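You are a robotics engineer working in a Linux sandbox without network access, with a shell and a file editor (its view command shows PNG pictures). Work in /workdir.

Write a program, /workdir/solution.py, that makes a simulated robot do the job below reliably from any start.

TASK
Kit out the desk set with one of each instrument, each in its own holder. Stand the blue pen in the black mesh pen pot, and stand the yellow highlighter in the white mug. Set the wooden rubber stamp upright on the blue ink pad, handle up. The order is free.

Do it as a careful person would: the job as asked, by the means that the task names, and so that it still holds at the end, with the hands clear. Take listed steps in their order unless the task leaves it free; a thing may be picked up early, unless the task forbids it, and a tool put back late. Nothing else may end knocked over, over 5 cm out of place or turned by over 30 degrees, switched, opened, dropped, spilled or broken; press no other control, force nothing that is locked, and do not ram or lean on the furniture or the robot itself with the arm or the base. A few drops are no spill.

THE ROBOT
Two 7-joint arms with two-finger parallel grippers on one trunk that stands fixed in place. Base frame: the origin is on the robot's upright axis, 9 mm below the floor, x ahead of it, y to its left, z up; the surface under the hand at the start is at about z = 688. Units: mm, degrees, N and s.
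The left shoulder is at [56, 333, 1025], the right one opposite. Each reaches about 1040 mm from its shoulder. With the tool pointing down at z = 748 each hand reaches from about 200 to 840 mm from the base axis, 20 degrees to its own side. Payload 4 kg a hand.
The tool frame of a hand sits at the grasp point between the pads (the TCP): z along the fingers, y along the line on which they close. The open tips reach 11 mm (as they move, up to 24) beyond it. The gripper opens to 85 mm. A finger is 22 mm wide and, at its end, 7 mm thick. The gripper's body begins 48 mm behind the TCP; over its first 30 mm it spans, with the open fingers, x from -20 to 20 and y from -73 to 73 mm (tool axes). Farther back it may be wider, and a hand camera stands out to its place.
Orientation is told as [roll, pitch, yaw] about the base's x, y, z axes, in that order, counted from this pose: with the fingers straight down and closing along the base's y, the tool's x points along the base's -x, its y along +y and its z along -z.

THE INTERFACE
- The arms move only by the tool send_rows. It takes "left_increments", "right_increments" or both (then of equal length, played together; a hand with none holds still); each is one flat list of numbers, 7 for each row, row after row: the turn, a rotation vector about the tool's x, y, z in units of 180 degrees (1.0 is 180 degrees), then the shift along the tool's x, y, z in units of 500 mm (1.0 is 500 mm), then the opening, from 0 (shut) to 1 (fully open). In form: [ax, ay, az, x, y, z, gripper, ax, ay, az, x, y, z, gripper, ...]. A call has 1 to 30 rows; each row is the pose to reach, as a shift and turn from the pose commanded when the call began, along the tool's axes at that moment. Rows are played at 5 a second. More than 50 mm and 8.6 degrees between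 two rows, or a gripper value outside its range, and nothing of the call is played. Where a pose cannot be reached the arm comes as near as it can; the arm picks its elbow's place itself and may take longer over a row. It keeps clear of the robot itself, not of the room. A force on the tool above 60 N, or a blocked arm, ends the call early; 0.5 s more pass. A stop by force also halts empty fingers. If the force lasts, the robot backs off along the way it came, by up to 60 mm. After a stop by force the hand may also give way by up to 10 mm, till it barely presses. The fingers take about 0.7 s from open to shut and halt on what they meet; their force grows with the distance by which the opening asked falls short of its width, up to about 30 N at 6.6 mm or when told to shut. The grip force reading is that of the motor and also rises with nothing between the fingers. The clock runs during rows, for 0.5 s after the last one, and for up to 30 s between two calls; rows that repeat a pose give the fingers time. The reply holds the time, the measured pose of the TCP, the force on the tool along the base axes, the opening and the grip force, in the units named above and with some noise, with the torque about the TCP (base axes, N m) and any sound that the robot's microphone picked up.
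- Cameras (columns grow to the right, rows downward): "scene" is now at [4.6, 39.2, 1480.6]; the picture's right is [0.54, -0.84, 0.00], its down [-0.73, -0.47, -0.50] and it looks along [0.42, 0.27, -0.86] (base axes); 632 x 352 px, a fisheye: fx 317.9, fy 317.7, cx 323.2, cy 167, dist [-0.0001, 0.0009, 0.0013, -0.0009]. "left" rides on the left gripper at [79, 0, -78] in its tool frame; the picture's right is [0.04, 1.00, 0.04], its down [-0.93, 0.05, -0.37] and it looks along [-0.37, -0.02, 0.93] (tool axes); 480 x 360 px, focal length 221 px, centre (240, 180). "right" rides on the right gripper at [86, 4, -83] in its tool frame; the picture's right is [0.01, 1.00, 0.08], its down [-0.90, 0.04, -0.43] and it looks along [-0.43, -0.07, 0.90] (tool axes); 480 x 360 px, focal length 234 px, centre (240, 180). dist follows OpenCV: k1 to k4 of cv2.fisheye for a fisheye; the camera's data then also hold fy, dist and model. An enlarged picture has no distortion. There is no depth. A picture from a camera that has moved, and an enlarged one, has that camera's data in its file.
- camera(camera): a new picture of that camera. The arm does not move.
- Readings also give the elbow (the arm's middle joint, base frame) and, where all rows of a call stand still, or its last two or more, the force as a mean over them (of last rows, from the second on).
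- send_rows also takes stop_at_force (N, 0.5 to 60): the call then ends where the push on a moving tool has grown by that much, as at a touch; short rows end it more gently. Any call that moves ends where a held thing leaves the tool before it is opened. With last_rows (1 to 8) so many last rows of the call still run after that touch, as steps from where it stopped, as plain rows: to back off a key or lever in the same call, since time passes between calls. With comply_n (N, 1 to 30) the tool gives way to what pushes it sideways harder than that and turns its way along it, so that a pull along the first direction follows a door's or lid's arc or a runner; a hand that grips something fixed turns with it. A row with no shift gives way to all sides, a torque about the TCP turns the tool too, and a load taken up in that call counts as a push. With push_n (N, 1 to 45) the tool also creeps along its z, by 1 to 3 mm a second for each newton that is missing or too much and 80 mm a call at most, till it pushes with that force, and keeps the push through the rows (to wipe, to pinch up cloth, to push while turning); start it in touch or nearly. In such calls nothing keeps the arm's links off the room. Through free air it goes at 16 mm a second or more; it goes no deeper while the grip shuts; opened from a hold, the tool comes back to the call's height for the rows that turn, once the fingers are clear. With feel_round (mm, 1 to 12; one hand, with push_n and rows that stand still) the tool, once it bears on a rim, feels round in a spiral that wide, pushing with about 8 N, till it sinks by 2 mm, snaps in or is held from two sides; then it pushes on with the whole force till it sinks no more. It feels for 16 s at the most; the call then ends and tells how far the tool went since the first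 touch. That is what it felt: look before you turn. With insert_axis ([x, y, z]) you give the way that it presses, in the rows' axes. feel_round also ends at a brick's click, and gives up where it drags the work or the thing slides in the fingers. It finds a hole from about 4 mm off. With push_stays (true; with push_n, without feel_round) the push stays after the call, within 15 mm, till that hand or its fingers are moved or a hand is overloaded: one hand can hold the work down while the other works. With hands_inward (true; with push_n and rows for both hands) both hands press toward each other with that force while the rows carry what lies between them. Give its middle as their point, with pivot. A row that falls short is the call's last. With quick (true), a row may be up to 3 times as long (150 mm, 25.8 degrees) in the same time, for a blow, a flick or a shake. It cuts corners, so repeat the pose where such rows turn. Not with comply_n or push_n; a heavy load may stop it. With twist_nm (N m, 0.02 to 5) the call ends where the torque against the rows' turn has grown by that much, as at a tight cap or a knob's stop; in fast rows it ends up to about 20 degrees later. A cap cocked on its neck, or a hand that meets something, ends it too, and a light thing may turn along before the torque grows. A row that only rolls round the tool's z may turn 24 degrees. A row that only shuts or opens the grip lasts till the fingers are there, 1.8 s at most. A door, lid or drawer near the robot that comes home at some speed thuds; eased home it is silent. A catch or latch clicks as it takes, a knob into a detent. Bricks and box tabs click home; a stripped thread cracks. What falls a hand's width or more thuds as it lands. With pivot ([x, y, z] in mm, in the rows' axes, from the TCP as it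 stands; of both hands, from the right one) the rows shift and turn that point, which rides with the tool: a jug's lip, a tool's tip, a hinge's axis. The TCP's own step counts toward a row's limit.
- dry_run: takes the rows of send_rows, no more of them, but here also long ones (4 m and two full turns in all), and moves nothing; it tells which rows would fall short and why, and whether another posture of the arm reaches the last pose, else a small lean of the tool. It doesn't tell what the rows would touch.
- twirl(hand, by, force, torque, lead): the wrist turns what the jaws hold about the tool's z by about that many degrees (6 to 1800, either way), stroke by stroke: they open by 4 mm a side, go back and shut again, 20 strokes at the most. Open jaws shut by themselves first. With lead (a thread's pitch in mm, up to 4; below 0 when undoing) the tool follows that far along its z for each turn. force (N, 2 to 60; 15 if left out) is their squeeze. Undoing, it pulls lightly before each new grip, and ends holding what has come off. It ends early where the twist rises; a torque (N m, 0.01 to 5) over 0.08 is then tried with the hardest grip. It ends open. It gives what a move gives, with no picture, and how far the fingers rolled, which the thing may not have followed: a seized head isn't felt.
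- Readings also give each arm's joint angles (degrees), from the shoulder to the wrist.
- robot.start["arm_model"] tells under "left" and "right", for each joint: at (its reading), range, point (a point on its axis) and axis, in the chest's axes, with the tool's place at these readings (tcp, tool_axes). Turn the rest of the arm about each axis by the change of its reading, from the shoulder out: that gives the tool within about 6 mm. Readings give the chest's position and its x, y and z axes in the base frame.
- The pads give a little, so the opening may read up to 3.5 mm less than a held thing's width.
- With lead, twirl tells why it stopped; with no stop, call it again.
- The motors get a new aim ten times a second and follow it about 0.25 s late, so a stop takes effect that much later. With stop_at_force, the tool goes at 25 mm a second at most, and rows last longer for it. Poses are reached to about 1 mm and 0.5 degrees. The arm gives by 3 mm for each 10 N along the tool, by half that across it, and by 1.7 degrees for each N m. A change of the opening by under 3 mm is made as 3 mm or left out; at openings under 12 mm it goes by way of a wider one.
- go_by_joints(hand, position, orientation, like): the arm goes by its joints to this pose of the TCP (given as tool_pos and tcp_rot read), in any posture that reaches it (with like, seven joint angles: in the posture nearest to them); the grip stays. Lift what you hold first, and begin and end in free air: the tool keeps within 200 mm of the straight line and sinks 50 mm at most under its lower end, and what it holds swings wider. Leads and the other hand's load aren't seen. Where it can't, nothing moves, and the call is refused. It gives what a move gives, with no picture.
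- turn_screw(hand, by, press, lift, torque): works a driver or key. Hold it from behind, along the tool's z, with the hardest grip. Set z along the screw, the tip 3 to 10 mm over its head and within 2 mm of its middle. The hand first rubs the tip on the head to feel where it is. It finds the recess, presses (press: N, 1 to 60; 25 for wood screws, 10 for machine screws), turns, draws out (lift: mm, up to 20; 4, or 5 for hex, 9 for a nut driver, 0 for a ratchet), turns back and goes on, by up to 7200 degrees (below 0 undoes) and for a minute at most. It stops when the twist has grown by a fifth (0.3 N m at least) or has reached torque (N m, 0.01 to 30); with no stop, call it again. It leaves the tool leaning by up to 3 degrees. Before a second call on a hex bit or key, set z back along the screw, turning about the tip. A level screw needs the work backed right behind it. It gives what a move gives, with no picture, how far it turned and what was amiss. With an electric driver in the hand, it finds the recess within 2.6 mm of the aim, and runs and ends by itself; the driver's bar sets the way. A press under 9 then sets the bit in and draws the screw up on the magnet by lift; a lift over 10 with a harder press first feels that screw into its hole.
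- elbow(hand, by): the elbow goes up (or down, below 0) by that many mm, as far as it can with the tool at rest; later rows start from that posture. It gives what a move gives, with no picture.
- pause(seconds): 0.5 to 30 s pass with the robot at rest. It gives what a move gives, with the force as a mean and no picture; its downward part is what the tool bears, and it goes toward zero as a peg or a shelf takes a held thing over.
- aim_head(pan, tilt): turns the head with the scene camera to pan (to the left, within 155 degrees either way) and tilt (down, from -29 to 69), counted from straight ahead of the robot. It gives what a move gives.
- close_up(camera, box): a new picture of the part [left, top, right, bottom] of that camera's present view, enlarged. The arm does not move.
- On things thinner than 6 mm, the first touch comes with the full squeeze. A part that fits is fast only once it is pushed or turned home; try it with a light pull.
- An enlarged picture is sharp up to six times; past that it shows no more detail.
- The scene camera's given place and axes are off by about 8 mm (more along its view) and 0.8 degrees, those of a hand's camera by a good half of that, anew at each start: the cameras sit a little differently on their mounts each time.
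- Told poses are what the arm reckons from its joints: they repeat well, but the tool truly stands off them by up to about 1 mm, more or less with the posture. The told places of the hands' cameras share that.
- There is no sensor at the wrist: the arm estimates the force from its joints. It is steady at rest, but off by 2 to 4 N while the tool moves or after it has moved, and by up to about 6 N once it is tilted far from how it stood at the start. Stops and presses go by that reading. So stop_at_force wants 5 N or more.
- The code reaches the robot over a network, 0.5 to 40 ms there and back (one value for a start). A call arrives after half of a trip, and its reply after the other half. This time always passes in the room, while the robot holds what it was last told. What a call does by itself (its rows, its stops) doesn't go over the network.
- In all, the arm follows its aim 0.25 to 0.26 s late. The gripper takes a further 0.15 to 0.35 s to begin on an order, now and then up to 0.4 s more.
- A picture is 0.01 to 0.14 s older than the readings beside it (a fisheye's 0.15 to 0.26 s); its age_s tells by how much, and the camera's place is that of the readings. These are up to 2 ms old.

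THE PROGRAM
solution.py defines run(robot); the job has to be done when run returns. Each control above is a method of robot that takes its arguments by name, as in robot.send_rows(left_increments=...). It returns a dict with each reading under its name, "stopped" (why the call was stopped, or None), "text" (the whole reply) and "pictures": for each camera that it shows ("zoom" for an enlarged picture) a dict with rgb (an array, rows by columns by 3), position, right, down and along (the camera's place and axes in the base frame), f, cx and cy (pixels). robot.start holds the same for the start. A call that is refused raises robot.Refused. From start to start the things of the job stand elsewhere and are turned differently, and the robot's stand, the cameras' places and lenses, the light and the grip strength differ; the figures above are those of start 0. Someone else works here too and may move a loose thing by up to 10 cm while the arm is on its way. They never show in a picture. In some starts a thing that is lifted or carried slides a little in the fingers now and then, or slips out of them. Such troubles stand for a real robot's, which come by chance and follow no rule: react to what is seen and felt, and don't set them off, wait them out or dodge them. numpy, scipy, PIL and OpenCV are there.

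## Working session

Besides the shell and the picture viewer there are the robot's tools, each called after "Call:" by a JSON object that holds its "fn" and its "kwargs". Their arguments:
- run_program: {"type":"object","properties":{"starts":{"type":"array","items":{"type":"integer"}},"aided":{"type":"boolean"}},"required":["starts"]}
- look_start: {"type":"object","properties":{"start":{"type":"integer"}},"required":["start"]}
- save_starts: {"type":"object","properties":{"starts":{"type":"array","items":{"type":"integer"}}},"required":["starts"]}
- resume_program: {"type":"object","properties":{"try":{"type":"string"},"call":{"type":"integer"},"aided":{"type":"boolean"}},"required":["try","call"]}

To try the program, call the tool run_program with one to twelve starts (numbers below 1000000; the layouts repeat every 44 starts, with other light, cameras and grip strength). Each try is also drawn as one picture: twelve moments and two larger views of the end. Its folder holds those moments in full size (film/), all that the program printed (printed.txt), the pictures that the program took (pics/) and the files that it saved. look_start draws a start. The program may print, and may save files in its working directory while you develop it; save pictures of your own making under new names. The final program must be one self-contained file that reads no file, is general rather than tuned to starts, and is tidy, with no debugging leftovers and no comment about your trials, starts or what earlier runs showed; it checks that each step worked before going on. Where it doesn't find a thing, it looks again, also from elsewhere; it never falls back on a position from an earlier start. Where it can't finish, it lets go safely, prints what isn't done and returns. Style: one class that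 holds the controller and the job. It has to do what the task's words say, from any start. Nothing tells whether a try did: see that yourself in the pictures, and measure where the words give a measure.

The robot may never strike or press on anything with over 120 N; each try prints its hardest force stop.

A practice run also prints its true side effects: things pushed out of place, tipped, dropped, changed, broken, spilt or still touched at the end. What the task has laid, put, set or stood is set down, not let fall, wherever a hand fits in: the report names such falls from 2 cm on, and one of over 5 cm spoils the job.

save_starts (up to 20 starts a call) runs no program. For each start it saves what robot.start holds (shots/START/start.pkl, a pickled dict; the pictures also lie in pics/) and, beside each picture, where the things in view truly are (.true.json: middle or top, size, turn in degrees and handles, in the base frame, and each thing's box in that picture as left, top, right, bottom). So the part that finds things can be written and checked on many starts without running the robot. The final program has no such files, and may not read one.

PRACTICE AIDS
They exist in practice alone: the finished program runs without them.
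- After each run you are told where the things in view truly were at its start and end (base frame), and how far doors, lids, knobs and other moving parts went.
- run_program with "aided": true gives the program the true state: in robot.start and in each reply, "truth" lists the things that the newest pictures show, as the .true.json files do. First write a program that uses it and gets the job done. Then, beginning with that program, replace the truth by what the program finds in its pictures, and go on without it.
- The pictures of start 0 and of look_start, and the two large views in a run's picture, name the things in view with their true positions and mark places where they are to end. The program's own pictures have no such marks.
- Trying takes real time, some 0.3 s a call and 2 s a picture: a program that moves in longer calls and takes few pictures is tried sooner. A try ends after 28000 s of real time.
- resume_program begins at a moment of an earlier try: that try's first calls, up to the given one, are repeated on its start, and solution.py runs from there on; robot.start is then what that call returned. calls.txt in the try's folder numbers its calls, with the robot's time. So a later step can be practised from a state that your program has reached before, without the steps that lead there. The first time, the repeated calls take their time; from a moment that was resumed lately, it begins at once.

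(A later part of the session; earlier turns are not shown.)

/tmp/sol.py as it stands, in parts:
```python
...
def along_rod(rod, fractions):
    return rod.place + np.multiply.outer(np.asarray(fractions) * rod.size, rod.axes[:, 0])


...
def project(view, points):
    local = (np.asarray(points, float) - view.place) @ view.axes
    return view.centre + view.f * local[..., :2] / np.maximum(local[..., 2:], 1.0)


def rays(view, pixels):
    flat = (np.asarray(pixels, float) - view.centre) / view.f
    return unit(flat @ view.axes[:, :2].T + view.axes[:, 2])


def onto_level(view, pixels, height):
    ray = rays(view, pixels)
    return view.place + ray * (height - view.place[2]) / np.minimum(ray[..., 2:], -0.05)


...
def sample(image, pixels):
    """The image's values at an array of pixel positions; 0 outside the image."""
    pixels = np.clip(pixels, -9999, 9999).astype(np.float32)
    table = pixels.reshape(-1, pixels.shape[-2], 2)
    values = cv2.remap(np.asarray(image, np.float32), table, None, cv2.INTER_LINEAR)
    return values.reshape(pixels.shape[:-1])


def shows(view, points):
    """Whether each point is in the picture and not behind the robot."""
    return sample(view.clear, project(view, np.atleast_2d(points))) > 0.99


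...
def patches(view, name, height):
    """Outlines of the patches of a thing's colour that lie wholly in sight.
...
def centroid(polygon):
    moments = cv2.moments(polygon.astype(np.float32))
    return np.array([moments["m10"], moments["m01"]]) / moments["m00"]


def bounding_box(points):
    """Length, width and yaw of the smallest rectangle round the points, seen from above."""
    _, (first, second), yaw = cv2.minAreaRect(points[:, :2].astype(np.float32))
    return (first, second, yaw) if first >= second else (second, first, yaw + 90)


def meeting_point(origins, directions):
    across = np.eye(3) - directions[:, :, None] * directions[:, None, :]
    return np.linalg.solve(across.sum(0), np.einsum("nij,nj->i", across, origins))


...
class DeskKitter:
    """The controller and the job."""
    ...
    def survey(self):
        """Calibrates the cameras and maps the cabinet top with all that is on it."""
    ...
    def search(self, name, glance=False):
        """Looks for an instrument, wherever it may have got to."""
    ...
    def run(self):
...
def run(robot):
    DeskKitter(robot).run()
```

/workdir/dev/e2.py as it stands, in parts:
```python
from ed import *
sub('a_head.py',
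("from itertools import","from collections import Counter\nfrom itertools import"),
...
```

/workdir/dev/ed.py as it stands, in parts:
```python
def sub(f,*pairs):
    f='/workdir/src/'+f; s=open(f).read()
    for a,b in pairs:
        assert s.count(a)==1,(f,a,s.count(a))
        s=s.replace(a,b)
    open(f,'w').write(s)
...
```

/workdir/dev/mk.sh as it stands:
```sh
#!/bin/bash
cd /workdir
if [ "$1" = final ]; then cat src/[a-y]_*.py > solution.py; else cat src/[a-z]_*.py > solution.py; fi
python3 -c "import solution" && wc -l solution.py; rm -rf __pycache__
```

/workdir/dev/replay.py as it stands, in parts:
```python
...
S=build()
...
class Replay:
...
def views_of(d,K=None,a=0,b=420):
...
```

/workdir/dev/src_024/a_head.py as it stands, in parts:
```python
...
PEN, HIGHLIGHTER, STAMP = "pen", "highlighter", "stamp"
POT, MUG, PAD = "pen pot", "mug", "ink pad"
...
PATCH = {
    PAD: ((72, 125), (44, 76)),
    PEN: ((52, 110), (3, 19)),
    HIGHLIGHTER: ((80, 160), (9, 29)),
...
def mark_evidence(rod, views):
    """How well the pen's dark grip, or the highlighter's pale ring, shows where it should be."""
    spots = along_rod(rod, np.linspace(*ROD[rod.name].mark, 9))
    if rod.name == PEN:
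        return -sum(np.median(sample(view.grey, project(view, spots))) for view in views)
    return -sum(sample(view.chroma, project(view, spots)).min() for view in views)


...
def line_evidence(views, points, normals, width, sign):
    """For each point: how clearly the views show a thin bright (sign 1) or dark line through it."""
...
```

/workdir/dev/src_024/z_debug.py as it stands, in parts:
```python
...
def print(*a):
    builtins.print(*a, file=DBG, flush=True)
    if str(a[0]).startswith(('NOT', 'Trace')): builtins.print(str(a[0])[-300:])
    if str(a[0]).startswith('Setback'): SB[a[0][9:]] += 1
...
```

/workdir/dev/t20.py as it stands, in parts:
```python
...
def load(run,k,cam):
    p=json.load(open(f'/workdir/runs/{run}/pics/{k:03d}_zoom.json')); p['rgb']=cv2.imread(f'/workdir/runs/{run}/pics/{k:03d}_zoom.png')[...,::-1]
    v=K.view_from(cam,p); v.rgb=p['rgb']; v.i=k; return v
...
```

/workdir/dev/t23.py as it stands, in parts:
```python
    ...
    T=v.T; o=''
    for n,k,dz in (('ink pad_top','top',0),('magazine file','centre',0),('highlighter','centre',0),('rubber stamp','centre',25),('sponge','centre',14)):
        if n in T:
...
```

View /tmp/m.png

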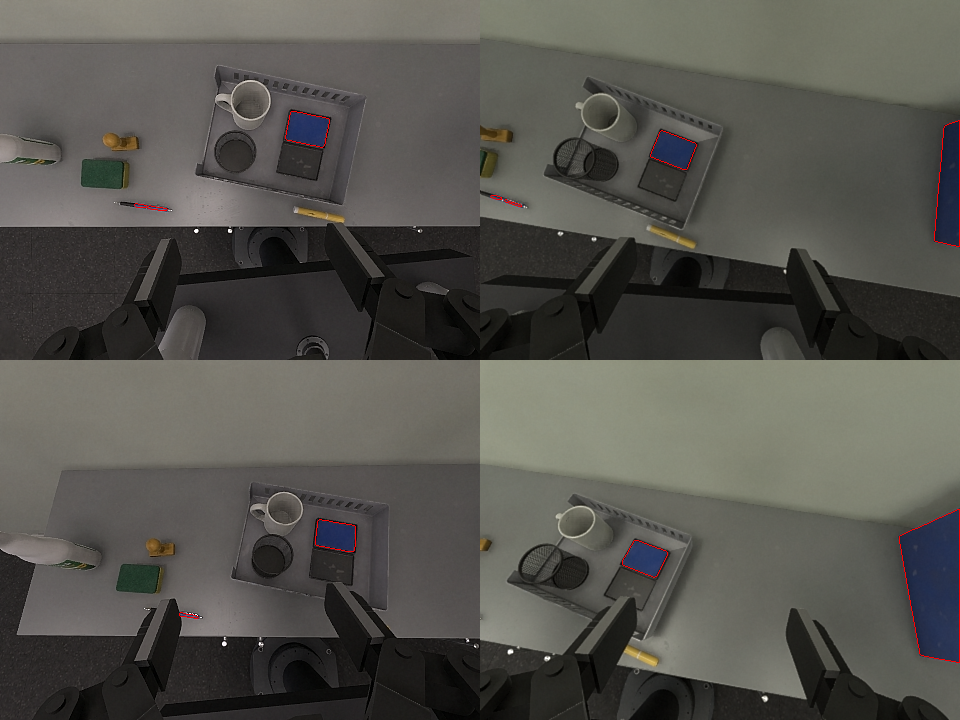

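```bash
cd /workdir/dev && cat > t24.py <<'E'
from replay import *
from itertools import combinations
for d in sys.argv[1:]:
    K=S.DeskKitter(Replay(d)); K,V=views_of(d,K,a=0,b=16); V=[v for v in V if v.plain]; P=np.array(V[-1].T['ink pad_top']['top']); seen=[]
    for v in V:
        for l in S.patches(v,S.PAD,500):
            if np.linalg.norm(S.centroid(l)-S.project(v,P))<20: seen.append((v,l))
    o=np.array([v.place for v,_ in seen]); r=np.array([S.rays(v,S.centroid(l)) for v,l in seen]); p=S.meeting_point(o,r)
    B=np.array([S.bounding_box(S.onto_level(v,l,p[2]))[:2] for v,l in seen])
    print(d[9:],p-P,'miss',np.linalg.norm(np.cross(p-o,r),axis=1).max().round(1),B.min(0),B.max(0),V[-1].T['ink pad_top'].get('size'))
E
python3 t24.py $(cd ../runs; ls -d 026* 025_start9[0-9])
```

```text
90 [ 7.8 -1.7  1.2] miss 0.6 [113.9  75.8] [115.5  75.9] [102.0, 62.0]
91 [-2.6  0.9  6.1] miss 12.5 [115.3  70.1] [116.7  72.4] [107.0, 62.0]
92 [-361.2   37.8  483.3] miss 0.0 [9.8 6.1] [9.8 6.1] [99.0, 57.0]
93 [-112.2    2.5  338.3] miss 0.0 [23.9 15. ] [23.9 15. ] [89.0, 54.0]
94 [1.3 5.2 0.2] miss 1.5 [94.1 62.2] [95.2 63.1] [86.0, 53.0]
95 [0.6 1.6 5.3] miss 8.8 [91.  59.8] [94.  61.9] [85.0, 53.0]
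96 [ 0.2 -0.4 -2.4] miss 10.7 [91.9 63.8] [95.1 66.5] [85.0, 55.0]
97 [-6.6 -3.9 -5.6] miss 1.4 [114.6  67.7] [115.8  69.2] [105.0, 59.0]
98 [-5.6  8.7  4.8] miss 1.4 [115.7  70.6] [116.5  71. ] [107.0, 61.0]
99 [  7.6 -10.1 -20. ] miss 2.2 [107.9  71.4] [108.7  72.4] [95.0, 61.0]
100 [  9.4  -0.8 -17.6] miss 4.7 [100.6  66.8] [101.7  68. ] [88.0, 53.0]
101 [-4.1 -2.1 -3.1] miss 2.4 [99.4 70.8] [101.1  71.4] [92.0, 64.0]
102 [ 7.9 -2.8 -2.1] miss 5.8 [110.5  66.3] [112.7  70.7] [100.0, 56.0]
103 [-4.8 -0.2  2.7] miss 1.7 [111.9  72.8] [114.4  76.6] [102.0, 62.0]
104 [ 0.9 -2.5 -5.3] miss 3.8 [100.   65.8] [103.3  67.6] [90.0, 56.0]
105 [ 14.4  -8.5 -22.9] miss 2.3 [111.1  71.8] [111.9  72.4] [97.0, 60.0]
106 [0.4 0.3 4.9] miss 0.7 [104.8  63.5] [106.6  63.7] [98.0, 58.0]
107 [-4.6  2.3  6.7] miss 11.1 [98.4 65.1] [102.6  67.6] [93.0, 58.0]
108 [-2.7  4.4  0.3] miss 6.7 [98.1 61.4] [99. 66.] [89.0, 55.0]
109 [-0.3 -1.6  0.5] miss 8.5 [99.7 64. ] [102.7  66. ] [91.0, 55.0]
110 [  3.2   0.1 -11.2] miss 1.5 [104.2  78.2] [106.2  79.7] [93.0, 66.0]
111 [  6.8  -4.9 -12. ] miss 4.8 [114.6  68.8] [119.   74.5] [104.0, 59.0]
```

```bash
cd /workdir/dev && cat > t25.py <<'E'
import pickle,glob,re,numpy as np,collections
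np.set_printoptions(precision=2,suppress=True,linewidth=200)
Z=collections.defaultdict(dict); got=set()
for d in sorted(glob.glob('/workdir/runs/02[2-6]*')+glob.glob('/workdir/runs/019*')):
    k=int(d.split('start')[1])%44
    if k in got: continue
    got.add(k); st,L=pickle.load(open(d+'/log.pkl','rb'))
    for r in [st]+[x[2] for x in L[:120] if not isinstance(x[2],str)]:
        for t in r.get('truth') or []:
            if 'size' in t: Z[t['name']+('_top' if 'top' in t else '')].setdefault(k,t['size'])
print(len(got))
for n,v in Z.items():
    if 'door' in n or 'trigger' in n: continue
    a=np.array(list(v.values())); print(n,len(a),'min',a.min(0),'max',a.max(0),'sd',a.std(0),'last/2nd',(a[:,-1]/a[:,1]).min().round(2),(a[:,-1]/a[:,1]).max().round(2))
R=collections.defaultdict(list)
for f in glob.glob('/workdir/runs/02[2-6]*/dbg.txt')+glob.glob('/workdir/runs/019*/dbg.txt'):
    g=open(f).read(); s=g.split(' survey(')[0]
    m=re.search(r"'yaw': np.float64\((.*?)\), 'front': np.float64\((.*?)\), 'back': np.float64\((.*?)\).*\] (\d+) m (\S+)",g)
    y,a,b,l,t=map(float,m.groups()); R['yaw'].append(y); R['front'].append(a); R['depth'].append(b-a); R['tray'].append(l); R['traym'].append(t)
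    for n in('mug','pen pot'):
        r,mm=re.findall(rf'find_cup\S+ {n} \[.*?\] r (\S+) m (\S+)',s)[-1]; R[n+' r'].append(float(r)); R[n+' m'].append(float(mm))
    for fn in('find_loose','follow','find_at_cup','find_on_pad'):
        for n,mm in re.findall(rf' {fn}\(\S+ (\w+) \[.*? m (\S+)',g): R[fn+' '+n].append(float(mm))
    R['survey missed'].append(s.count('NONE'))
for n,v in R.items(): print(n,len(v),np.percentile(v,[0,5,50,95,100]))
E
python3 t25.py; grep -n -B1 -A2 'inspect_hold' ../runs/025_start97/dbg.txt | grep -E 'highl|descend' | cut -c1-210 | head
```

```text
32
pen 32 min [126.  11.   9.] max [161.  14.  11.] sd [9.79 0.93 0.75] last/2nd 0.75 0.85
pen pot 32 min [71. 71. 87.] max [ 91.  91. 111.] sd [5.51 5.51 6.76] last/2nd 1.21 1.24
highlighter 32 min [107.  15.  15.] max [139.  19.  19.] sd [7.75 1.14 1.05] last/2nd 1.0 1.07
mug 32 min [101.  68.  83.] max [132.  89. 108.] sd [7.5  4.99 6.12] last/2nd 1.21 1.23
rubber stamp 32 min [57. 29. 72.] max [67. 34. 84.] sd [3.39 1.84 4.22] last/2nd 2.42 2.52
ink pad_top 32 min [82. 52.] max [107.  66.] sd [6.75 4.22] last/2nd 1.0 1.0
ink pad 32 min [ 94. 129.  14.] max [123. 164.  18.] sd [ 7.9  10.63  1.38] last/2nd 0.1 0.13
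out tray 32 min [218. 295.  56.] max [291. 394.  74.] sd [19.09 25.91  4.89] last/2nd 0.19 0.19
surface cleaner 31 min [102.  54. 249.] max [119.  62. 290.] sd [ 6.07  3.09 14.58] last/2nd 4.61 4.7
magazine file 30 min [ 84. 265. 273.] max [101. 316. 326.] sd [ 4.11 14.56 15.11] last/2nd 1.03 1.04
21-#176 t176 descend(0.0s) 0.4 F [0.8, 0.2, 0.5] True
35:#232 t259 inspect_hold(0.4s) gap 17.9 held [34.5 -0.3 45.3] pitch 55.8 highlighter [ 586.4 -461.1  845.2] yaw -133 zz 1.00 sz 129 m 0.93 ERR [ 0.4 -0.1 -0.8] dyaw 0 tilt 0
36:#244 t278 inspect_hold(0.2s) gap 17.9 held [30.5 -0.5 48.4] pitch 57.9 highlighter [530.5 -93.6 968.4] yaw 91 zz 0.22 sz 129 m 0.90 ERR [1.5 5.4 0.4] dyaw 2 tilt 79
39:#255 t282 inspect_hold(0.4s) gap 17.9 held [33.6 -0.6 46.6] pitch 55.9 highlighter [ 529.7 -102.1  948.5] yaw 90 zz 0.16 sz 129 m 0.89 ERR [ 1.7  1.9 -0.5] dyaw 3 tilt 81Traceback (most recent call last):
  File "/workdir/dev/t25.py", line 19, in <module>
    y,a,b,l,t=map(float,m.groups()); R['yaw'].append(y); R['front'].append(a); R['depth'].append(b-a); R['tray'].append(l); R['traym'].append(t)
                        ^^^^^^^^
AttributeError: 'NoneType' object has no attribute 'groups'
```

```bash
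cd /workdir/dev && python3 - <<'E'
s=open('t25.py').read()
head=s[:s.index('Z=collections')]
tail=s[s.index('R=collections'):].replace("    y,a,b,l,t=","    if not m: continue\n    y,a,b,l,t=")
open('t26.py','w').write(head+tail)
E
python3 t26.py; grep -E 'inspect_hold|descend|Setback' ../runs/025_start97/dbg.txt | tail -7 | cut -c1-200
```

```text
yaw 43 [-7.   -5.5   2.    6.45  6.5 ]
front 43 [220.  222.8 292.  517.6 524. ]
depth 43 [416.  420.6 450.  488.  492. ]
tray 43 [296.  302.2 338.  385.7 389. ]
traym 43 [0.28 0.31 0.44 0.51 0.52]
mug r 43 [34.4  35.04 38.5  42.19 44.3 ]
mug m 43 [0.84 0.87 0.89 0.92 0.93]
pen pot r 43 [35.7  36.52 40.9  45.2  45.6 ]
pen pot m 43 [0.42 0.44 0.53 0.61 0.64]
find_loose stamp 53 [0.74 0.78 0.87 0.92 0.95]
find_loose highlighter 76 [0.56 0.64 0.92 0.95 0.95]
find_loose pen 101 [0.62 0.71 0.81 0.89 0.95]
follow stamp 200 [0.66 0.78 0.86 0.95 0.97]
follow highlighter 358 [0.48 0.69 0.94 0.97 0.97]
follow pen 321 [0.62 0.73 0.89 0.94 0.95]
find_at_cup highlighter 182 [0.48 0.64 0.84 0.91 0.93]
find_at_cup pen 187 [0.49 0.59 0.83 0.9  0.93]
find_on_pad stamp 131 [0.7  0.71 0.79 0.83 0.86]
survey missed 43 [0. 0. 0. 0. 1.]
#255 t282 inspect_hold(0.4s) gap 17.9 held [33.6 -0.6 46.6] pitch 55.9 highlighter [ 529.7 -102.1  948.5] yaw 90 zz 0.16 sz 129 m 0.89 ERR [ 1.7  1.9 -0.5] dyaw 3 tilt 81
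#263 t294 descend(0.0s) 2.4 F [-0.1, -3.9, 3.5] True
#287 t334 descend(0.0s) -1.2 F [0.8, -1.9, 3.2] True
#298 t341 inspect_hold(0.4s) gap 11.2 held [35.9  1.1 57.7] pitch 49.3 pen [382.8 300.5 844. ] yaw 124 zz 1.00 sz 161 m 0.80 ERR [-24.2  40.5   1. ] dyaw 180 tilt 1
#309 t353 inspect_hold(0.3s) gap 11.2 held [34.   0.6 60.6] pitch 49.1 pen [ 432.9 -126.4  989.8] yaw 136 zz 0.19 sz 161 m 0.86 ERR [ -3.1   4.6 -48.2] dyaw 179 tilt 80
#320 t357 inspect_hold(0.3s) gap 11.2 held [33.6  0.2 60.9] pitch 49.0 pen [ 430.  -124.7  973.2] yaw 137 zz 0.19 sz 161 m 0.86 ERR [ -3.    4.3 -47.8] dyaw 178 tilt 79
#328 t370 descend(0.0s) -9.8 F [0.2, 0.3, 1.5] False
```

```bash
cd /workdir/dev && python3 - <<'E'
import glob,re
n=bad=0; sw=[]; nt=[]; tot=0
for f in sorted(glob.glob('/workdir/runs/02[2-6]*/dbg.txt')+glob.glob('/workdir/runs/01[679]*/dbg.txt')):
    L=open(f).read().split('\n'); r=f.split('/')[-2]
    for i,l in enumerate(L):
        m=re.search(r'find_loose\S+ (pen|highlighter) .* zz (\S+) .* dyaw (\S+)',l)
        if m and float(m[2])>.8:
            n+=1
            if abs(float(m[3]))>90: sw.append((r,m[1][:3],l.split()[0]))
        if 'let_go' in l:
            tot+=1; p=[x for x in L[:i] if 'descend' in x][-1]
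            if p.endswith('False'): nt.append((r,p.split()[3]))
print(n,'swapped',sw); print(tot,'no touch',nt)
E
cat > t27.py <<'E'
from replay import *
K=S.DeskKitter(Replay('025_start97')); g=S.mark_evidence; out=[]
def f(rod,views):
    if rod.name=='pen':
        spots=S.along_rod(rod,np.linspace(.17,.34,9))
        print(rod.place,[(round(float(np.median(S.sample(v.grey,S.project(v,spots)))),2),int(S.shows(v,spots).sum())) for v in views])
    return g(rod,views)
S.mark_evidence=f; K.survey()
E
python3 t27.py
```

```text
273 swapped [('025_start97', 'pen', '#123')]
269 no touch [('016_start11', '-7.3'), ('016_start19', '-10.1'), ('017_start16', '-9.4'), ('017_start17', '-9.1'), ('024_start73', '-6.2'), ('025_start97', '-9.8'), ('026_start104', '-9.9')]
[381.9 302.1 767. ] [(0.0, 2), (4.85, 9), (4.77, 9), (4.84, 9)]
[408.7 262.4 766.6] [(3.83, 9), (3.82, 9), (3.85, 9), (3.94, 9)]
```

```bash
cd /workdir/dev && python3 - <<'E'
from ed import *
sub('a_head.py',
("    PAD: ((72, 125), (44, 76)),\n    PEN: ((52, 110), (3, 19)),","    PAD: ((68, 145), (42, 95)),\n    PEN: ((52, 120), (3, 21)),"),
("        return -sum(np.median(sample(view.grey, project(view, spots))) for view in views)\n",
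 "        return line_evidence(views, spots, rod.axes[:, 1], 12, -1).mean()\n"))
E
cat > t28.py <<'E'
from replay import *
import builtins
g=S.mark_evidence; E=[]
def f(rod,views):
    e=g(rod,views)
    if rod.name=='pen': E.append(round(float(e),2))
    return e
S.mark_evidence=f; S.print=lambda *a:None
fl=S.DeskKitter.find_loose
def h(K,n,v):
    E.clear(); r=fl(K,n,v)
    if r is None: O.append(n[:3]+' NONE')
    elif n=='pen':
        T=[t for x in [K.robot.start]+[x[2] for x in K.robot.L[:K.robot.i] if not isinstance(x[2],str)] for t in x.get('truth') or [] if t['name']=='pen'][-1]
        O.append(f"{sorted(E)} err {np.linalg.norm(r.place-T['centre']):.0f}")
    return r
S.DeskKitter.find_loose=h
for d in sys.argv[1:]:
    O=[]; K=S.DeskKitter(Replay(d)); whole='pen' in ''.join(l for l in open(f'/workdir/runs/{d}/dbg.txt') if 'Setback' in l)
    try: K.run() if whole else K.survey()
    except (AssertionError,IndexError) as e: O.append(f'diverged {e}')
    print(d,*O,flush=True)
E
(python3 t28.py $(cd ../runs; ls -d 025*) > /tmp/a.txt 2>&1 &
python3 t28.py $(cd ../runs; ls -d 026*) > /tmp/b.txt 2>&1; wait); cat /tmp/a.txt /tmp/b.txt; python3 t20.py | tail -3
```

```text
025_start88 [-0.03, 0.99] err 1
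025_start89 [-0.14, 0.99] err 3
025_start90 [-0.25, 0.97] err 5 [-0.16, 0.98] err 3
025_start91 [-0.06, 0.98] err 1
025_start92 [-0.13, 0.99] err 1 [-0.17, 0.99] err 1
025_start93 [-0.05, 0.98] err 2
025_start94 [-0.07, 0.98] err 4
025_start95 [0.1, 1.0] err 3
025_start96 [0.07, 0.99] err 2
025_start97 [-0.16, 0.99] err 3
025_start98 [-0.22, 0.96] err 3
025_start99 [0.05, 0.99] err 4
026_start100 [-0.04, 0.99] err 2 [-0.01, 0.99] err 2
026_start101 [0.08, 0.99] err 1 [0.04, 0.98] err 2 [-0.07, 1.0] err 1 [0.08, 0.85] err 2 [-0.04, 0.52] err 2
026_start102 [-0.03, 0.99] err 14 pen NONE [-0.09, 1.0] err 2
026_start103 [-0.03, 0.99] err 3
026_start104 [0.1, 1.0] err 1
026_start105 [-0.06, 0.99] err 2
026_start106 [-0.05, 0.99] err 3 pen NONE
026_start107 [0.04, 0.99] err 1
026_start108 [-0.08, 0.91] err 9 [0.04, 0.92] err 2
026_start109 [0.01, 0.99] err 2 [-0.14, 0.94] err 1
026_start110 diverged (16, 'go_by_joints', 'close_up')
026_start111 [-0.08, 0.99] err 2
[None, None, (array([ 447.3, -161.3,  716.8]), np.float64(0.83), None)]
[None, None, (array([ 444.8, -161.1,  716.7]), np.float64(0.85), None)]
[None, None, (array([ 444.2, -161.8,  716.9]), np.float64(0.85), None)]
```

```bash
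cd /workdir && cp -r src dev/src_027 && dev/mk.sh; rm -f dbg.txt; sed -n '/pen has slipped/,$p' runs/026_start106/dbg.txt | grep -v -E 'find_cup|follow|inspect' | cut -c1-150 | head -9
```

```text
1991 solution.py
Setback: the pen has slipped from the fingers
   posture off [13.3 -0.2 13.4  0.1 -0.   0.4 -0.2] [-51.    0.7  -0.3 103.8 -46.1  93.9  62.5]
#343 t392 find_loose(0.1s) pen NONE
#343 t392 find_at_cup(0.7s) pen [392.2  19.1 839.4] yaw -57 zz 0.34 sz 158 m 0.72 ERR [ 2.2  3.1 -5.6] dyaw -1 tilt 80['scene', 'right', 'left']
#343 t392 plan(0.6s) pen right cost 18.9 gripcost 0.0 pitch 49 open 33 aside False q [ 30.  24.   0.  83. -30.  77. -79.]
   posture off [-13.1   0.5 -13.2  -0.7   0.1   0.2  -0.2] [-24.7  -0.7   4.5 101.1 -38.6  90.5  29.2]
#353 t420 descend(0.0s) -0.3 F [-0.7, 0.5, -1.4] False
#356 t425 pick_up(0.1s) gap 10.8 of 10.7 held [52.4  0.  57.6]
#387 t446 descend(0.0s) -6.0 F [0.1, 1.7, -0.5] True
```

Call:
{"fn": "run_program", "kwargs": {"starts": [97,110,112,113,114,115,116,117,118,119,133,135], "aided": true}}

```text
start 97: the program ran to its end; ended at 346 s after 331 calls; force stops 0; side effects: none; picture: runs/027_start97/film.png
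truly, at the start (base frame, mm): pen middle [407.0, 260.0, 768.0], turned -55.0 degrees; pen pot middle [409.0, -103.0, 822.0], turned 88.0 degrees; highlighter middle [565.0, -558.0, 771.0], turned -131.0 degrees; mug middle [530.0, -99.0, 817.0], turned 88.0 degrees; rubber stamp middle [589.0, 262.0, 803.0], turned -152.0 degrees; ink pad top [505.0, -283.0, 780.0], turned 88.0 degrees; out tray middle [471.0, -204.0, 798.0], turned 178.0 degrees; ink pad middle [468.0, -281.0, 774.0], turned 88.0 degrees
truly, at the end (base frame, mm): pen middle [429.0, -123.0, 850.0], turned -45.0 degrees; pen pot middle [409.0, -103.0, 822.0], turned 88.0 degrees; highlighter middle [532.0, -100.0, 838.0], turned -98.0 degrees; mug middle [530.0, -99.0, 817.0], turned 88.0 degrees; rubber stamp middle [505.0, -286.0, 821.0], turned 87.0 degrees; ink pad top [505.0, -283.0, 780.0], turned 88.0 degrees; surface cleaner trigger middle [373.0, 627.0, 999.0], turned to -0.0 degrees (shut 0.0, open 20.0); surface cleaner middle [407.0, 608.0, 904.0], turned -29.0 degrees
truly, parts that move: surface cleaner trigger turns from 0 (shut) to 20 (open) degrees: -0 at the start, -0 to -0 on the way, -0 at the end

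start 110: the program ran to its end; ended at 358 s after 353 calls; force stops 0; side effects: none; picture: runs/027_start110/film.png
truly, at the start (base frame, mm): pen middle [393.0, 408.0, 773.0], turned 76.0 degrees; pen pot middle [495.0, 158.0, 824.0], turned 73.0 degrees; highlighter middle [327.0, -39.0, 777.0], turned -108.0 degrees; mug middle [604.0, 133.0, 822.0], turned 73.0 degrees; rubber stamp middle [554.0, 434.0, 809.0], turned 89.0 degrees; ink pad top [545.0, -27.0, 785.0], turned 73.0 degrees; surface cleaner trigger middle [560.0, 696.0, 1005.0], turned to -0.0 degrees (shut 0.0, open 20.0); sponge middle [482.0, 486.0, 785.0]; surface cleaner middle [553.0, 658.0, 910.0], turned -100.0 degrees; ink pad middle [506.0, -15.0, 780.0], turned 73.0 degrees; out tray middle [526.0, 53.0, 801.0], turned 163.0 degrees
truly, at the end (base frame, mm): pen middle [524.0, 158.0, 849.0], turned 179.0 degrees; pen pot middle [500.0, 158.0, 824.0], turned 73.0 degrees; highlighter middle [592.0, 95.0, 843.0], turned -104.0 degrees; mug middle [604.0, 133.0, 822.0], turned 73.0 degrees; rubber stamp middle [552.0, -28.0, 826.0], turned 72.0 degrees; ink pad top [545.0, -27.0, 785.0], turned 73.0 degrees; surface cleaner trigger middle [560.0, 696.0, 1005.0], turned to -0.0 degrees (shut 0.0, open 20.0); surface cleaner middle [553.0, 658.0, 910.0], turned -100.0 degrees; sponge middle [482.0, 486.0, 785.0]
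truly, parts that move: surface cleaner trigger turns from 0 (shut) to 20 (open) degrees: -0 at the start, -0 to -0 on the way, -0 at the end; middle stationery cupboard door turns from 0 (shut) to 108 (open) degrees: 0 at the start, 0 to 0 on the way, 0 at the end; left stationery cupboard door turns from 0 (shut) to 108 (open) degrees: 0 at the start, 0 to 0 on the way, 0 at the end

start 112: the program ran to its end; ended at 439 s after 403 calls; force stops 0; side effects: none; picture: runs/027_start112/film.png
truly, at the start (base frame, mm): pen middle [641.0, 480.0, 790.0], turned -32.0 degrees; pen pot middle [461.0, 289.0, 844.0], turned 82.0 degrees; highlighter middle [416.0, -262.0, 793.0], turned 31.0 degrees; mug middle [577.0, 281.0, 837.0], turned 82.0 degrees; rubber stamp middle [530.0, 667.0, 826.0], turned -21.0 degrees; ink pad top [540.0, 107.0, 804.0], turned 82.0 degrees; ink pad middle [501.0, 112.0, 797.0], turned 82.0 degrees; out tray middle [511.0, 186.0, 819.0], turned 172.0 degrees; sponge middle [434.0, 537.0, 802.0]
truly, at the end (base frame, mm): pen middle [460.0, 259.0, 872.0], turned 94.0 degrees; pen pot middle [461.0, 289.0, 844.0], turned 82.0 degrees; highlighter middle [580.0, 282.0, 858.0], turned 73.0 degrees; mug middle [577.0, 281.0, 837.0], turned 82.0 degrees; rubber stamp middle [540.0, 108.0, 845.0], turned -95.0 degrees; ink pad top [540.0, 107.0, 804.0], turned 82.0 degrees; surface cleaner trigger middle [450.0, 773.0, 1024.0], turned to -0.0 degrees (shut 0.0, open 20.0); magazine file middle [594.0, -631.0, 942.0], turned -88.0 degrees; sponge middle [434.0, 537.0, 802.0]; surface cleaner middle [487.0, 760.0, 928.0], turned -19.0 degrees
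truly, parts that move: surface cleaner trigger turns from 0 (shut) to 20 (open) degrees: -0 at the start, -0 to -0 on the way, -0 at the end
{'the highlighter has slipped from the fingers': 1, 'the pen has slipped from the fingers': 1}

start 113: the program ran to its end; ended at 761 s after 613 calls; force stops 0; side effects: none; picture: runs/027_start113/film.png
truly, at the start (base frame, mm): pen middle [423.0, 179.0, 690.0], turned -175.0 degrees; pen pot middle [405.0, 60.0, 736.0], turned 90.0 degrees; highlighter middle [430.0, -387.0, 694.0], turned 116.0 degrees; mug middle [505.0, 68.0, 736.0], turned 90.0 degrees; rubber stamp middle [500.0, 400.0, 721.0], turned 36.0 degrees; ink pad top [492.0, -86.0, 701.0], turned 90.0 degrees; ink pad middle [459.0, -86.0, 696.0], turned 90.0 degrees; out tray middle [459.0, -22.0, 715.0], turned 180.0 degrees
truly, at the end (base frame, mm): pen middle [428.0, 71.0, 760.0], turned 28.0 degrees; pen pot middle [405.0, 59.0, 736.0], turned 90.0 degrees; highlighter middle [497.0, 65.0, 755.0], turned -68.0 degrees; mug middle [505.0, 67.0, 736.0], turned 90.0 degrees; rubber stamp middle [491.0, -85.0, 737.0], turned -88.0 degrees; ink pad top [492.0, -87.0, 701.0], turned 90.0 degrees; surface cleaner trigger middle [405.0, 698.0, 895.0], turned to -0.0 degrees (shut 0.0, open 20.0)
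truly, parts that move: surface cleaner trigger turns from 0 (shut) to 20 (open) degrees: -0 at the start, -0 to -0 on the way, -0 at the end; right stationery cupboard door turns from 0 (shut) to 108 (open) degrees: 0 at the start, 0 to 0 on the way, 0 at the end; middle stationery cupboard door turns from 0 (shut) to 108 (open) degrees: 0 at the start, 0 to 0 on the way, 0 at the end
{'the stamp has slipped from the fingers': 1, 'the highlighter has slipped from the fingers': 1, 'the pen is no longer where it was': 1}

start 114: the program ran to its end; ended at 310 s after 329 calls; force stops 0; side effects: none; picture: runs/027_start114/film.png
truly, at the start (base frame, mm): pen middle [342.0, 243.0, 689.0], turned 167.0 degrees; pen pot middle [357.0, 66.0, 733.0], turned 93.0 degrees; highlighter middle [318.0, -291.0, 692.0], turned -175.0 degrees; mug middle [456.0, 74.0, 731.0], turned 94.0 degrees; rubber stamp middle [471.0, 228.0, 721.0], turned 105.0 degrees; ink pad top [449.0, -80.0, 701.0], turned 91.0 degrees; ink pad middle [416.0, -80.0, 695.0], turned 91.0 degrees; out tray middle [415.0, -17.0, 714.0], turned -179.0 degrees; sponge middle [402.0, 455.0, 700.0]
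truly, at the end (base frame, mm): pen middle [374.0, 50.0, 755.0], turned 140.0 degrees; pen pot middle [357.0, 66.0, 733.0], turned 93.0 degrees; highlighter middle [471.0, 48.0, 749.0], turned 144.0 degrees; mug middle [456.0, 74.0, 731.0], turned 94.0 degrees; rubber stamp middle [450.0, -79.0, 737.0], turned 90.0 degrees; ink pad top [449.0, -80.0, 701.0], turned 91.0 degrees; surface cleaner trigger middle [410.0, 699.0, 894.0], turned to -0.0 degrees (shut 0.0, open 20.0)
truly, parts that move: surface cleaner trigger turns from 0 (shut) to 20 (open) degrees: -0 at the start, -0 to -0 on the way, -0 at the end; right stationery cupboard door turns from 0 (shut) to 108 (open) degrees: 0 at the start, 0 to 0 on the way, 0 at the end; middle stationery cupboard door turns from 0 (shut) to 108 (open) degrees: 0 at the start, 0 to 0 on the way, 0 at the end

start 115: the program ran to its end; ended at 394 s after 370 calls; force stops 0; side effects: none; picture: runs/027_start115/film.png
truly, at the start (base frame, mm): pen middle [490.0, 64.0, 707.0], turned -79.0 degrees; pen pot middle [614.0, 22.0, 756.0], turned 103.0 degrees; highlighter middle [685.0, -359.0, 711.0], turned 130.0 degrees; mug middle [711.0, 54.0, 754.0], turned 103.0 degrees; rubber stamp middle [578.0, 344.0, 740.0], turned -151.0 degrees; ink pad top [734.0, -101.0, 719.0], turned 103.0 degrees; sponge middle [542.0, 522.0, 718.0]
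truly, at the end (base frame, mm): pen middle [623.0, -4.0, 782.0], turned 106.0 degrees; pen pot middle [614.0, 22.0, 756.0], turned 104.0 degrees; highlighter middle [729.0, 49.0, 774.0], turned 47.0 degrees; mug middle [711.0, 54.0, 754.0], turned 103.0 degrees; rubber stamp middle [731.0, -99.0, 756.0], turned 102.0 degrees; ink pad top [734.0, -101.0, 719.0], turned 103.0 degrees
truly, parts that move: surface cleaner trigger turns from 0 (shut) to 20 (open) degrees: -0 at the start, -0 to -0 on the way, -0 at the end; right stationery cupboard door turns from 0 (shut) to 108 (open) degrees: 0 at the start, 0 to 0 on the way, 0 at the end; middle stationery cupboard door turns from 0 (shut) to 108 (open) degrees: 0 at the start, 0 to 0 on the way, 0 at the end
{'the pen has slipped from the fingers': 1}

start 116: the program ran to its end; ended at 353 s after 338 calls; force stops 0; side effects: none; picture: runs/027_start116/film.png
truly, at the start (base frame, mm): pen middle [594.0, 230.0, 673.0], turned -167.0 degrees; pen pot middle [655.0, 69.0, 718.0], turned 96.0 degrees; highlighter middle [668.0, -275.0, 677.0], turned 175.0 degrees; mug middle [749.0, 87.0, 718.0], turned 96.0 degrees; rubber stamp middle [744.0, 289.0, 705.0], turned 104.0 degrees; ink pad top [754.0, -61.0, 685.0], turned 96.0 degrees
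truly, at the end (base frame, mm): pen middle [664.0, 90.0, 740.0], turned 72.0 degrees; pen pot middle [655.0, 68.0, 718.0], turned 96.0 degrees; highlighter middle [756.0, 51.0, 737.0], turned -78.0 degrees; mug middle [750.0, 88.0, 718.0], turned 96.0 degrees; rubber stamp middle [755.0, -59.0, 721.0], turned 96.0 degrees; ink pad top [754.0, -61.0, 685.0], turned 96.0 degrees
truly, parts that move: surface cleaner trigger turns from 0 (shut) to 20 (open) degrees: -0 at the start, -0 to -0 on the way, -0 at the end; middle stationery cupboard door turns from 0 (shut) to 108 (open) degrees: 0 at the start, 0 to 0 on the way, 0 at the end; right stationery cupboard door turns from 0 (shut) to 108 (open) degrees: 0 at the start, 0 to 0 on the way, 0 at the end; left stationery cupboard door turns from 0 (shut) to 108 (open) degrees: 0 at the start, 0 to 0 on the way, 0 at the end

start 117: the program ran to its end; ended at 312 s after 323 calls; force stops 0; side effects: none; picture: runs/027_start117/film.png
truly, at the start (base frame, mm): pen middle [360.0, 291.0, 713.0], turned -160.0 degrees; pen pot middle [406.0, 90.0, 762.0], turned 94.0 degrees; highlighter middle [376.0, -247.0, 716.0], turned -175.0 degrees; mug middle [505.0, 105.0, 756.0], turned 94.0 degrees; rubber stamp middle [483.0, 283.0, 746.0], turned 77.0 degrees; ink pad top [504.0, -49.0, 724.0], turned 94.0 degrees
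truly, at the end (base frame, mm): pen middle [417.0, 114.0, 786.0], turned -110.0 degrees; pen pot middle [406.0, 90.0, 762.0], turned 94.0 degrees; highlighter middle [523.0, 77.0, 775.0], turned 148.0 degrees; mug middle [506.0, 105.0, 756.0], turned 94.0 degrees; rubber stamp middle [508.0, -49.0, 762.0], turned 94.0 degrees; ink pad top [504.0, -49.0, 724.0], turned 94.0 degrees
truly, parts that move: surface cleaner trigger turns from 0 (shut) to 20 (open) degrees: -0 at the start, -0 to -0 on the way, -0 at the end; right stationery cupboard door turns from 0 (shut) to 108 (open) degrees: 0 at the start, 0 to 0 on the way, 0 at the end

start 118: the program ran to its end; ended at 316 s after 324 calls; force stops 0; side effects: none; picture: runs/027_start118/film.png
truly, at the start (base frame, mm): pen middle [333.0, 225.0, 709.0], turned -172.0 degrees; pen pot middle [395.0, 7.0, 757.0], turned 94.0 degrees; highlighter middle [364.0, -372.0, 712.0], turned 167.0 degrees; mug middle [496.0, 22.0, 752.0], turned 94.0 degrees; rubber stamp middle [498.0, 232.0, 742.0], turned 104.0 degrees; ink pad top [495.0, -134.0, 720.0], turned 94.0 degrees; ink pad middle [462.0, -137.0, 715.0], turned 94.0 degrees; out tray middle [457.0, -72.0, 734.0], turned -176.0 degrees
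truly, at the end (base frame, mm): pen middle [418.0, 21.0, 782.0], turned -150.0 degrees; pen pot middle [395.0, 8.0, 757.0], turned 95.0 degrees; highlighter middle [511.0, -6.0, 770.0], turned 138.0 degrees; mug middle [496.0, 22.0, 752.0], turned 94.0 degrees; rubber stamp middle [496.0, -135.0, 758.0], turned 92.0 degrees; ink pad top [495.0, -134.0, 720.0], turned 94.0 degrees; surface cleaner trigger middle [444.0, 571.0, 922.0], turned to -0.0 degrees (shut 0.0, open 20.0); surface cleaner middle [426.0, 540.0, 835.0], turned -120.0 degrees
truly, parts that move: surface cleaner trigger turns from 0 (shut) to 20 (open) degrees: -0 at the start, -0 to -0 on the way, -0 at the end; right stationery cupboard door turns from 0 (shut) to 108 (open) degrees: 0 at the start, 0 to 0 on the way, 0 at the end; left stationery cupboard door turns from 0 (shut) to 108 (open) degrees: 0 at the start, 0 to 0 on the way, 0 at the end

start 119: the program ran to its end; ended at 333 s after 331 calls; force stops 0; side effects: none; picture: runs/027_start119/film.png
truly, at the start (base frame, mm): pen middle [461.0, 267.0, 772.0], turned 141.0 degrees; pen pot middle [421.0, 49.0, 821.0], turned 89.0 degrees; highlighter middle [442.0, -297.0, 777.0], turned 105.0 degrees; mug middle [529.0, 57.0, 823.0], turned 89.0 degrees; rubber stamp middle [666.0, 222.0, 808.0], turned -46.0 degrees; ink pad top [517.0, -110.0, 786.0], turned 89.0 degrees; out tray middle [479.0, -41.0, 799.0], turned 179.0 degrees; ink pad middle [478.0, -109.0, 780.0], turned 89.0 degrees
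truly, at the end (base frame, mm): pen middle [409.0, 25.0, 846.0], turned 53.0 degrees; pen pot middle [421.0, 49.0, 821.0], turned 89.0 degrees; highlighter middle [550.0, 32.0, 845.0], turned 169.0 degrees; mug middle [529.0, 57.0, 823.0], turned 89.0 degrees; rubber stamp middle [515.0, -110.0, 827.0], turned -92.0 degrees; ink pad top [517.0, -110.0, 786.0], turned 89.0 degrees; surface cleaner trigger middle [405.0, 722.0, 1002.0], turned to -0.0 degrees (shut 0.0, open 20.0); surface cleaner middle [409.0, 684.0, 908.0], turned -83.0 degrees; magazine file middle [610.0, -608.0, 920.0], turned -66.0 degrees; sponge middle [341.0, 535.0, 784.0]
truly, parts that move: surface cleaner trigger turns from 0 (shut) to 20 (open) degrees: -0 at the start, -0 to -0 on the way, -0 at the end; right stationery cupboard door turns from 0 (shut) to 108 (open) degrees: 0 at the start, 0 to 0 on the way, 0 at the end

start 133: the program ran to its end; ended at 353 s after 336 calls; force stops 0; side effects: none; picture: runs/027_start133/film.png
truly, at the start (base frame, mm): pen middle [482.0, 376.0, 704.0], turned -40.0 degrees; pen pot middle [503.0, 106.0, 752.0], turned 81.0 degrees; highlighter middle [581.0, -399.0, 707.0], turned 133.0 degrees; mug middle [613.0, 97.0, 749.0], turned 81.0 degrees; rubber stamp middle [666.0, 235.0, 736.0], turned -136.0 degrees; ink pad top [571.0, -66.0, 715.0], turned 81.0 degrees; sponge middle [493.0, 481.0, 714.0]; ink pad middle [539.0, -61.0, 710.0], turned 81.0 degrees; out tray middle [549.0, 8.0, 731.0], turned 171.0 degrees; surface cleaner trigger middle [658.0, 640.0, 917.0], turned to -0.0 degrees (shut 0.0, open 20.0)
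truly, at the end (base frame, mm): pen middle [490.0, 83.0, 777.0], turned -119.0 degrees; pen pot middle [503.0, 106.0, 752.0], turned 81.0 degrees; highlighter middle [629.0, 75.0, 769.0], turned -14.0 degrees; mug middle [613.0, 97.0, 749.0], turned 81.0 degrees; rubber stamp middle [569.0, -66.0, 753.0], turned -99.0 degrees; ink pad top [571.0, -66.0, 715.0], turned 81.0 degrees
truly, parts that move: surface cleaner trigger turns from 0 (shut) to 20 (open) degrees: -0 at the start, -0 to -0 on the way, -0 at the end; right stationery cupboard door turns from 0 (shut) to 108 (open) degrees: 0 at the start, 0 to 0 on the way, 0 at the end; left stationery cupboard door turns from 0 (shut) to 108 (open) degrees: 0 at the start, 0 to 0 on the way, 0 at the end

start 135: the program ran to its end; ended at 366 s after 354 calls; force stops 0; side effects: none; picture: runs/027_start135/film.png
truly, at the start (base frame, mm): pen middle [486.0, 99.0, 767.0], turned -139.0 degrees; pen pot middle [440.0, -261.0, 818.0], turned 68.0 degrees; highlighter middle [557.0, -688.0, 771.0], turned 139.0 degrees; mug middle [550.0, -298.0, 815.0], turned 68.0 degrees; rubber stamp middle [658.0, -78.0, 803.0], turned -90.0 degrees; ink pad top [470.0, -455.0, 780.0], turned 68.0 degrees; ink pad middle [435.0, -441.0, 774.0], turned 68.0 degrees; out tray middle [462.0, -373.0, 796.0], turned 158.0 degrees; magazine file middle [481.0, -883.0, 912.0], turned -116.0 degrees
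truly, at the end (base frame, mm): pen middle [468.0, -268.0, 845.0], turned 167.0 degrees; pen pot middle [442.0, -262.0, 818.0], turned 68.0 degrees; highlighter middle [542.0, -296.0, 835.0], turned 92.0 degrees; mug middle [550.0, -298.0, 815.0], turned 68.0 degrees; rubber stamp middle [469.0, -454.0, 821.0], turned -111.0 degrees; ink pad top [470.0, -455.0, 780.0], turned 68.0 degrees; surface cleaner middle [540.0, 555.0, 903.0], turned -128.0 degrees
truly, parts that move: surface cleaner trigger turns from 0 (shut) to 20 (open) degrees: -0 at the start, -0 to -0 on the way, -0 at the end
{'the pen is no longer where it was': 1}
```

```bash
cd /workdir && python3 dev/chk.py 027 2>&1 | tail -80; cat dev/mk.sh; wc -l src/*
```

```text
027_start110 pen -19 t77 z2 hig -21 t77 z7 stamp 7 t0 F5 moved {'pen pot': 5} hold err 4 NONE 0 aside 0 nudge 0 ref 0 done 3
027_start112 pen -15 t78 z3 hig -18 t77 z7 stamp 1 t0 F5 moved {} hold err 8 NONE 0 aside 0 nudge 0 ref 0 done 3
027_start113 pen -13 t83 z2 hig -20 t83 z5 stamp 2 t0 F5 moved {} hold err 6 NONE 0 aside 3 nudge 2 ref 0 done 3
027_start114 pen -13 t76 z3 hig -19 t74 z6 stamp 1 t0 F4 moved {} hold err 6 NONE 0 aside 0 nudge 0 ref 0 done 3
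027_start115 pen -13 t84 z3 hig -20 t73 z6 stamp 4 t0 F4 moved {} hold err 8 NONE 0 aside 0 nudge 0 ref 0 done 3
027_start116 pen -13 t77 z3 hig -18 t78 z6 stamp 2 t0 F6 moved {} hold err 5 NONE 0 aside 0 nudge 0 ref 0 done 3
027_start117 pen -15 t77 z3 hig -18 t76 z6 stamp 4 t0 F4 moved {} hold err 6 NONE 0 aside 0 nudge 0 ref 0 done 3
027_start118 pen -14 t79 z3 hig -19 t75 z6 stamp 1 t0 F4 moved {} hold err 4 NONE 0 aside 0 nudge 0 ref 0 done 3
027_start119 pen -14 t79 z3 hig -20 t75 z7 stamp 2 t0 F6 moved {} hold err 3 NONE 0 aside 0 nudge 0 ref 0 done 3
027_start133 pen -14 t79 z4 hig -19 t77 z7 stamp 2 t0 F5 moved {} hold err 2 NONE 0 aside 0 nudge 0 ref 0 done 3
027_start135 pen -16 t86 z3 hig -20 t73 z7 stamp 1 t0 F5 moved {} hold err 9 NONE 0 aside 0 nudge 0 ref 0 done 3
027_start97 pen -17 t78 z3 hig -22 t72 z6 stamp 3 t0 F8 moved {} hold err 13 NONE 0 aside 0 nudge 0 ref 0 done 3
#!/bin/bash
cd /workdir
if [ "$1" = final ]; then cat src/[a-y]_*.py > solution.py; else cat src/[a-z]_*.py > solution.py; fi
python3 -c "import solution" && wc -l solution.py; rm -rf __pycache__
   663 src/a_head.py
   180 src/b_ctrl.py
   346 src/c_map.py
   200 src/d_move.py
   141 src/e_survey.py
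   387 src/f_job.py
    74 src/z_debug.py
  1991 total
```

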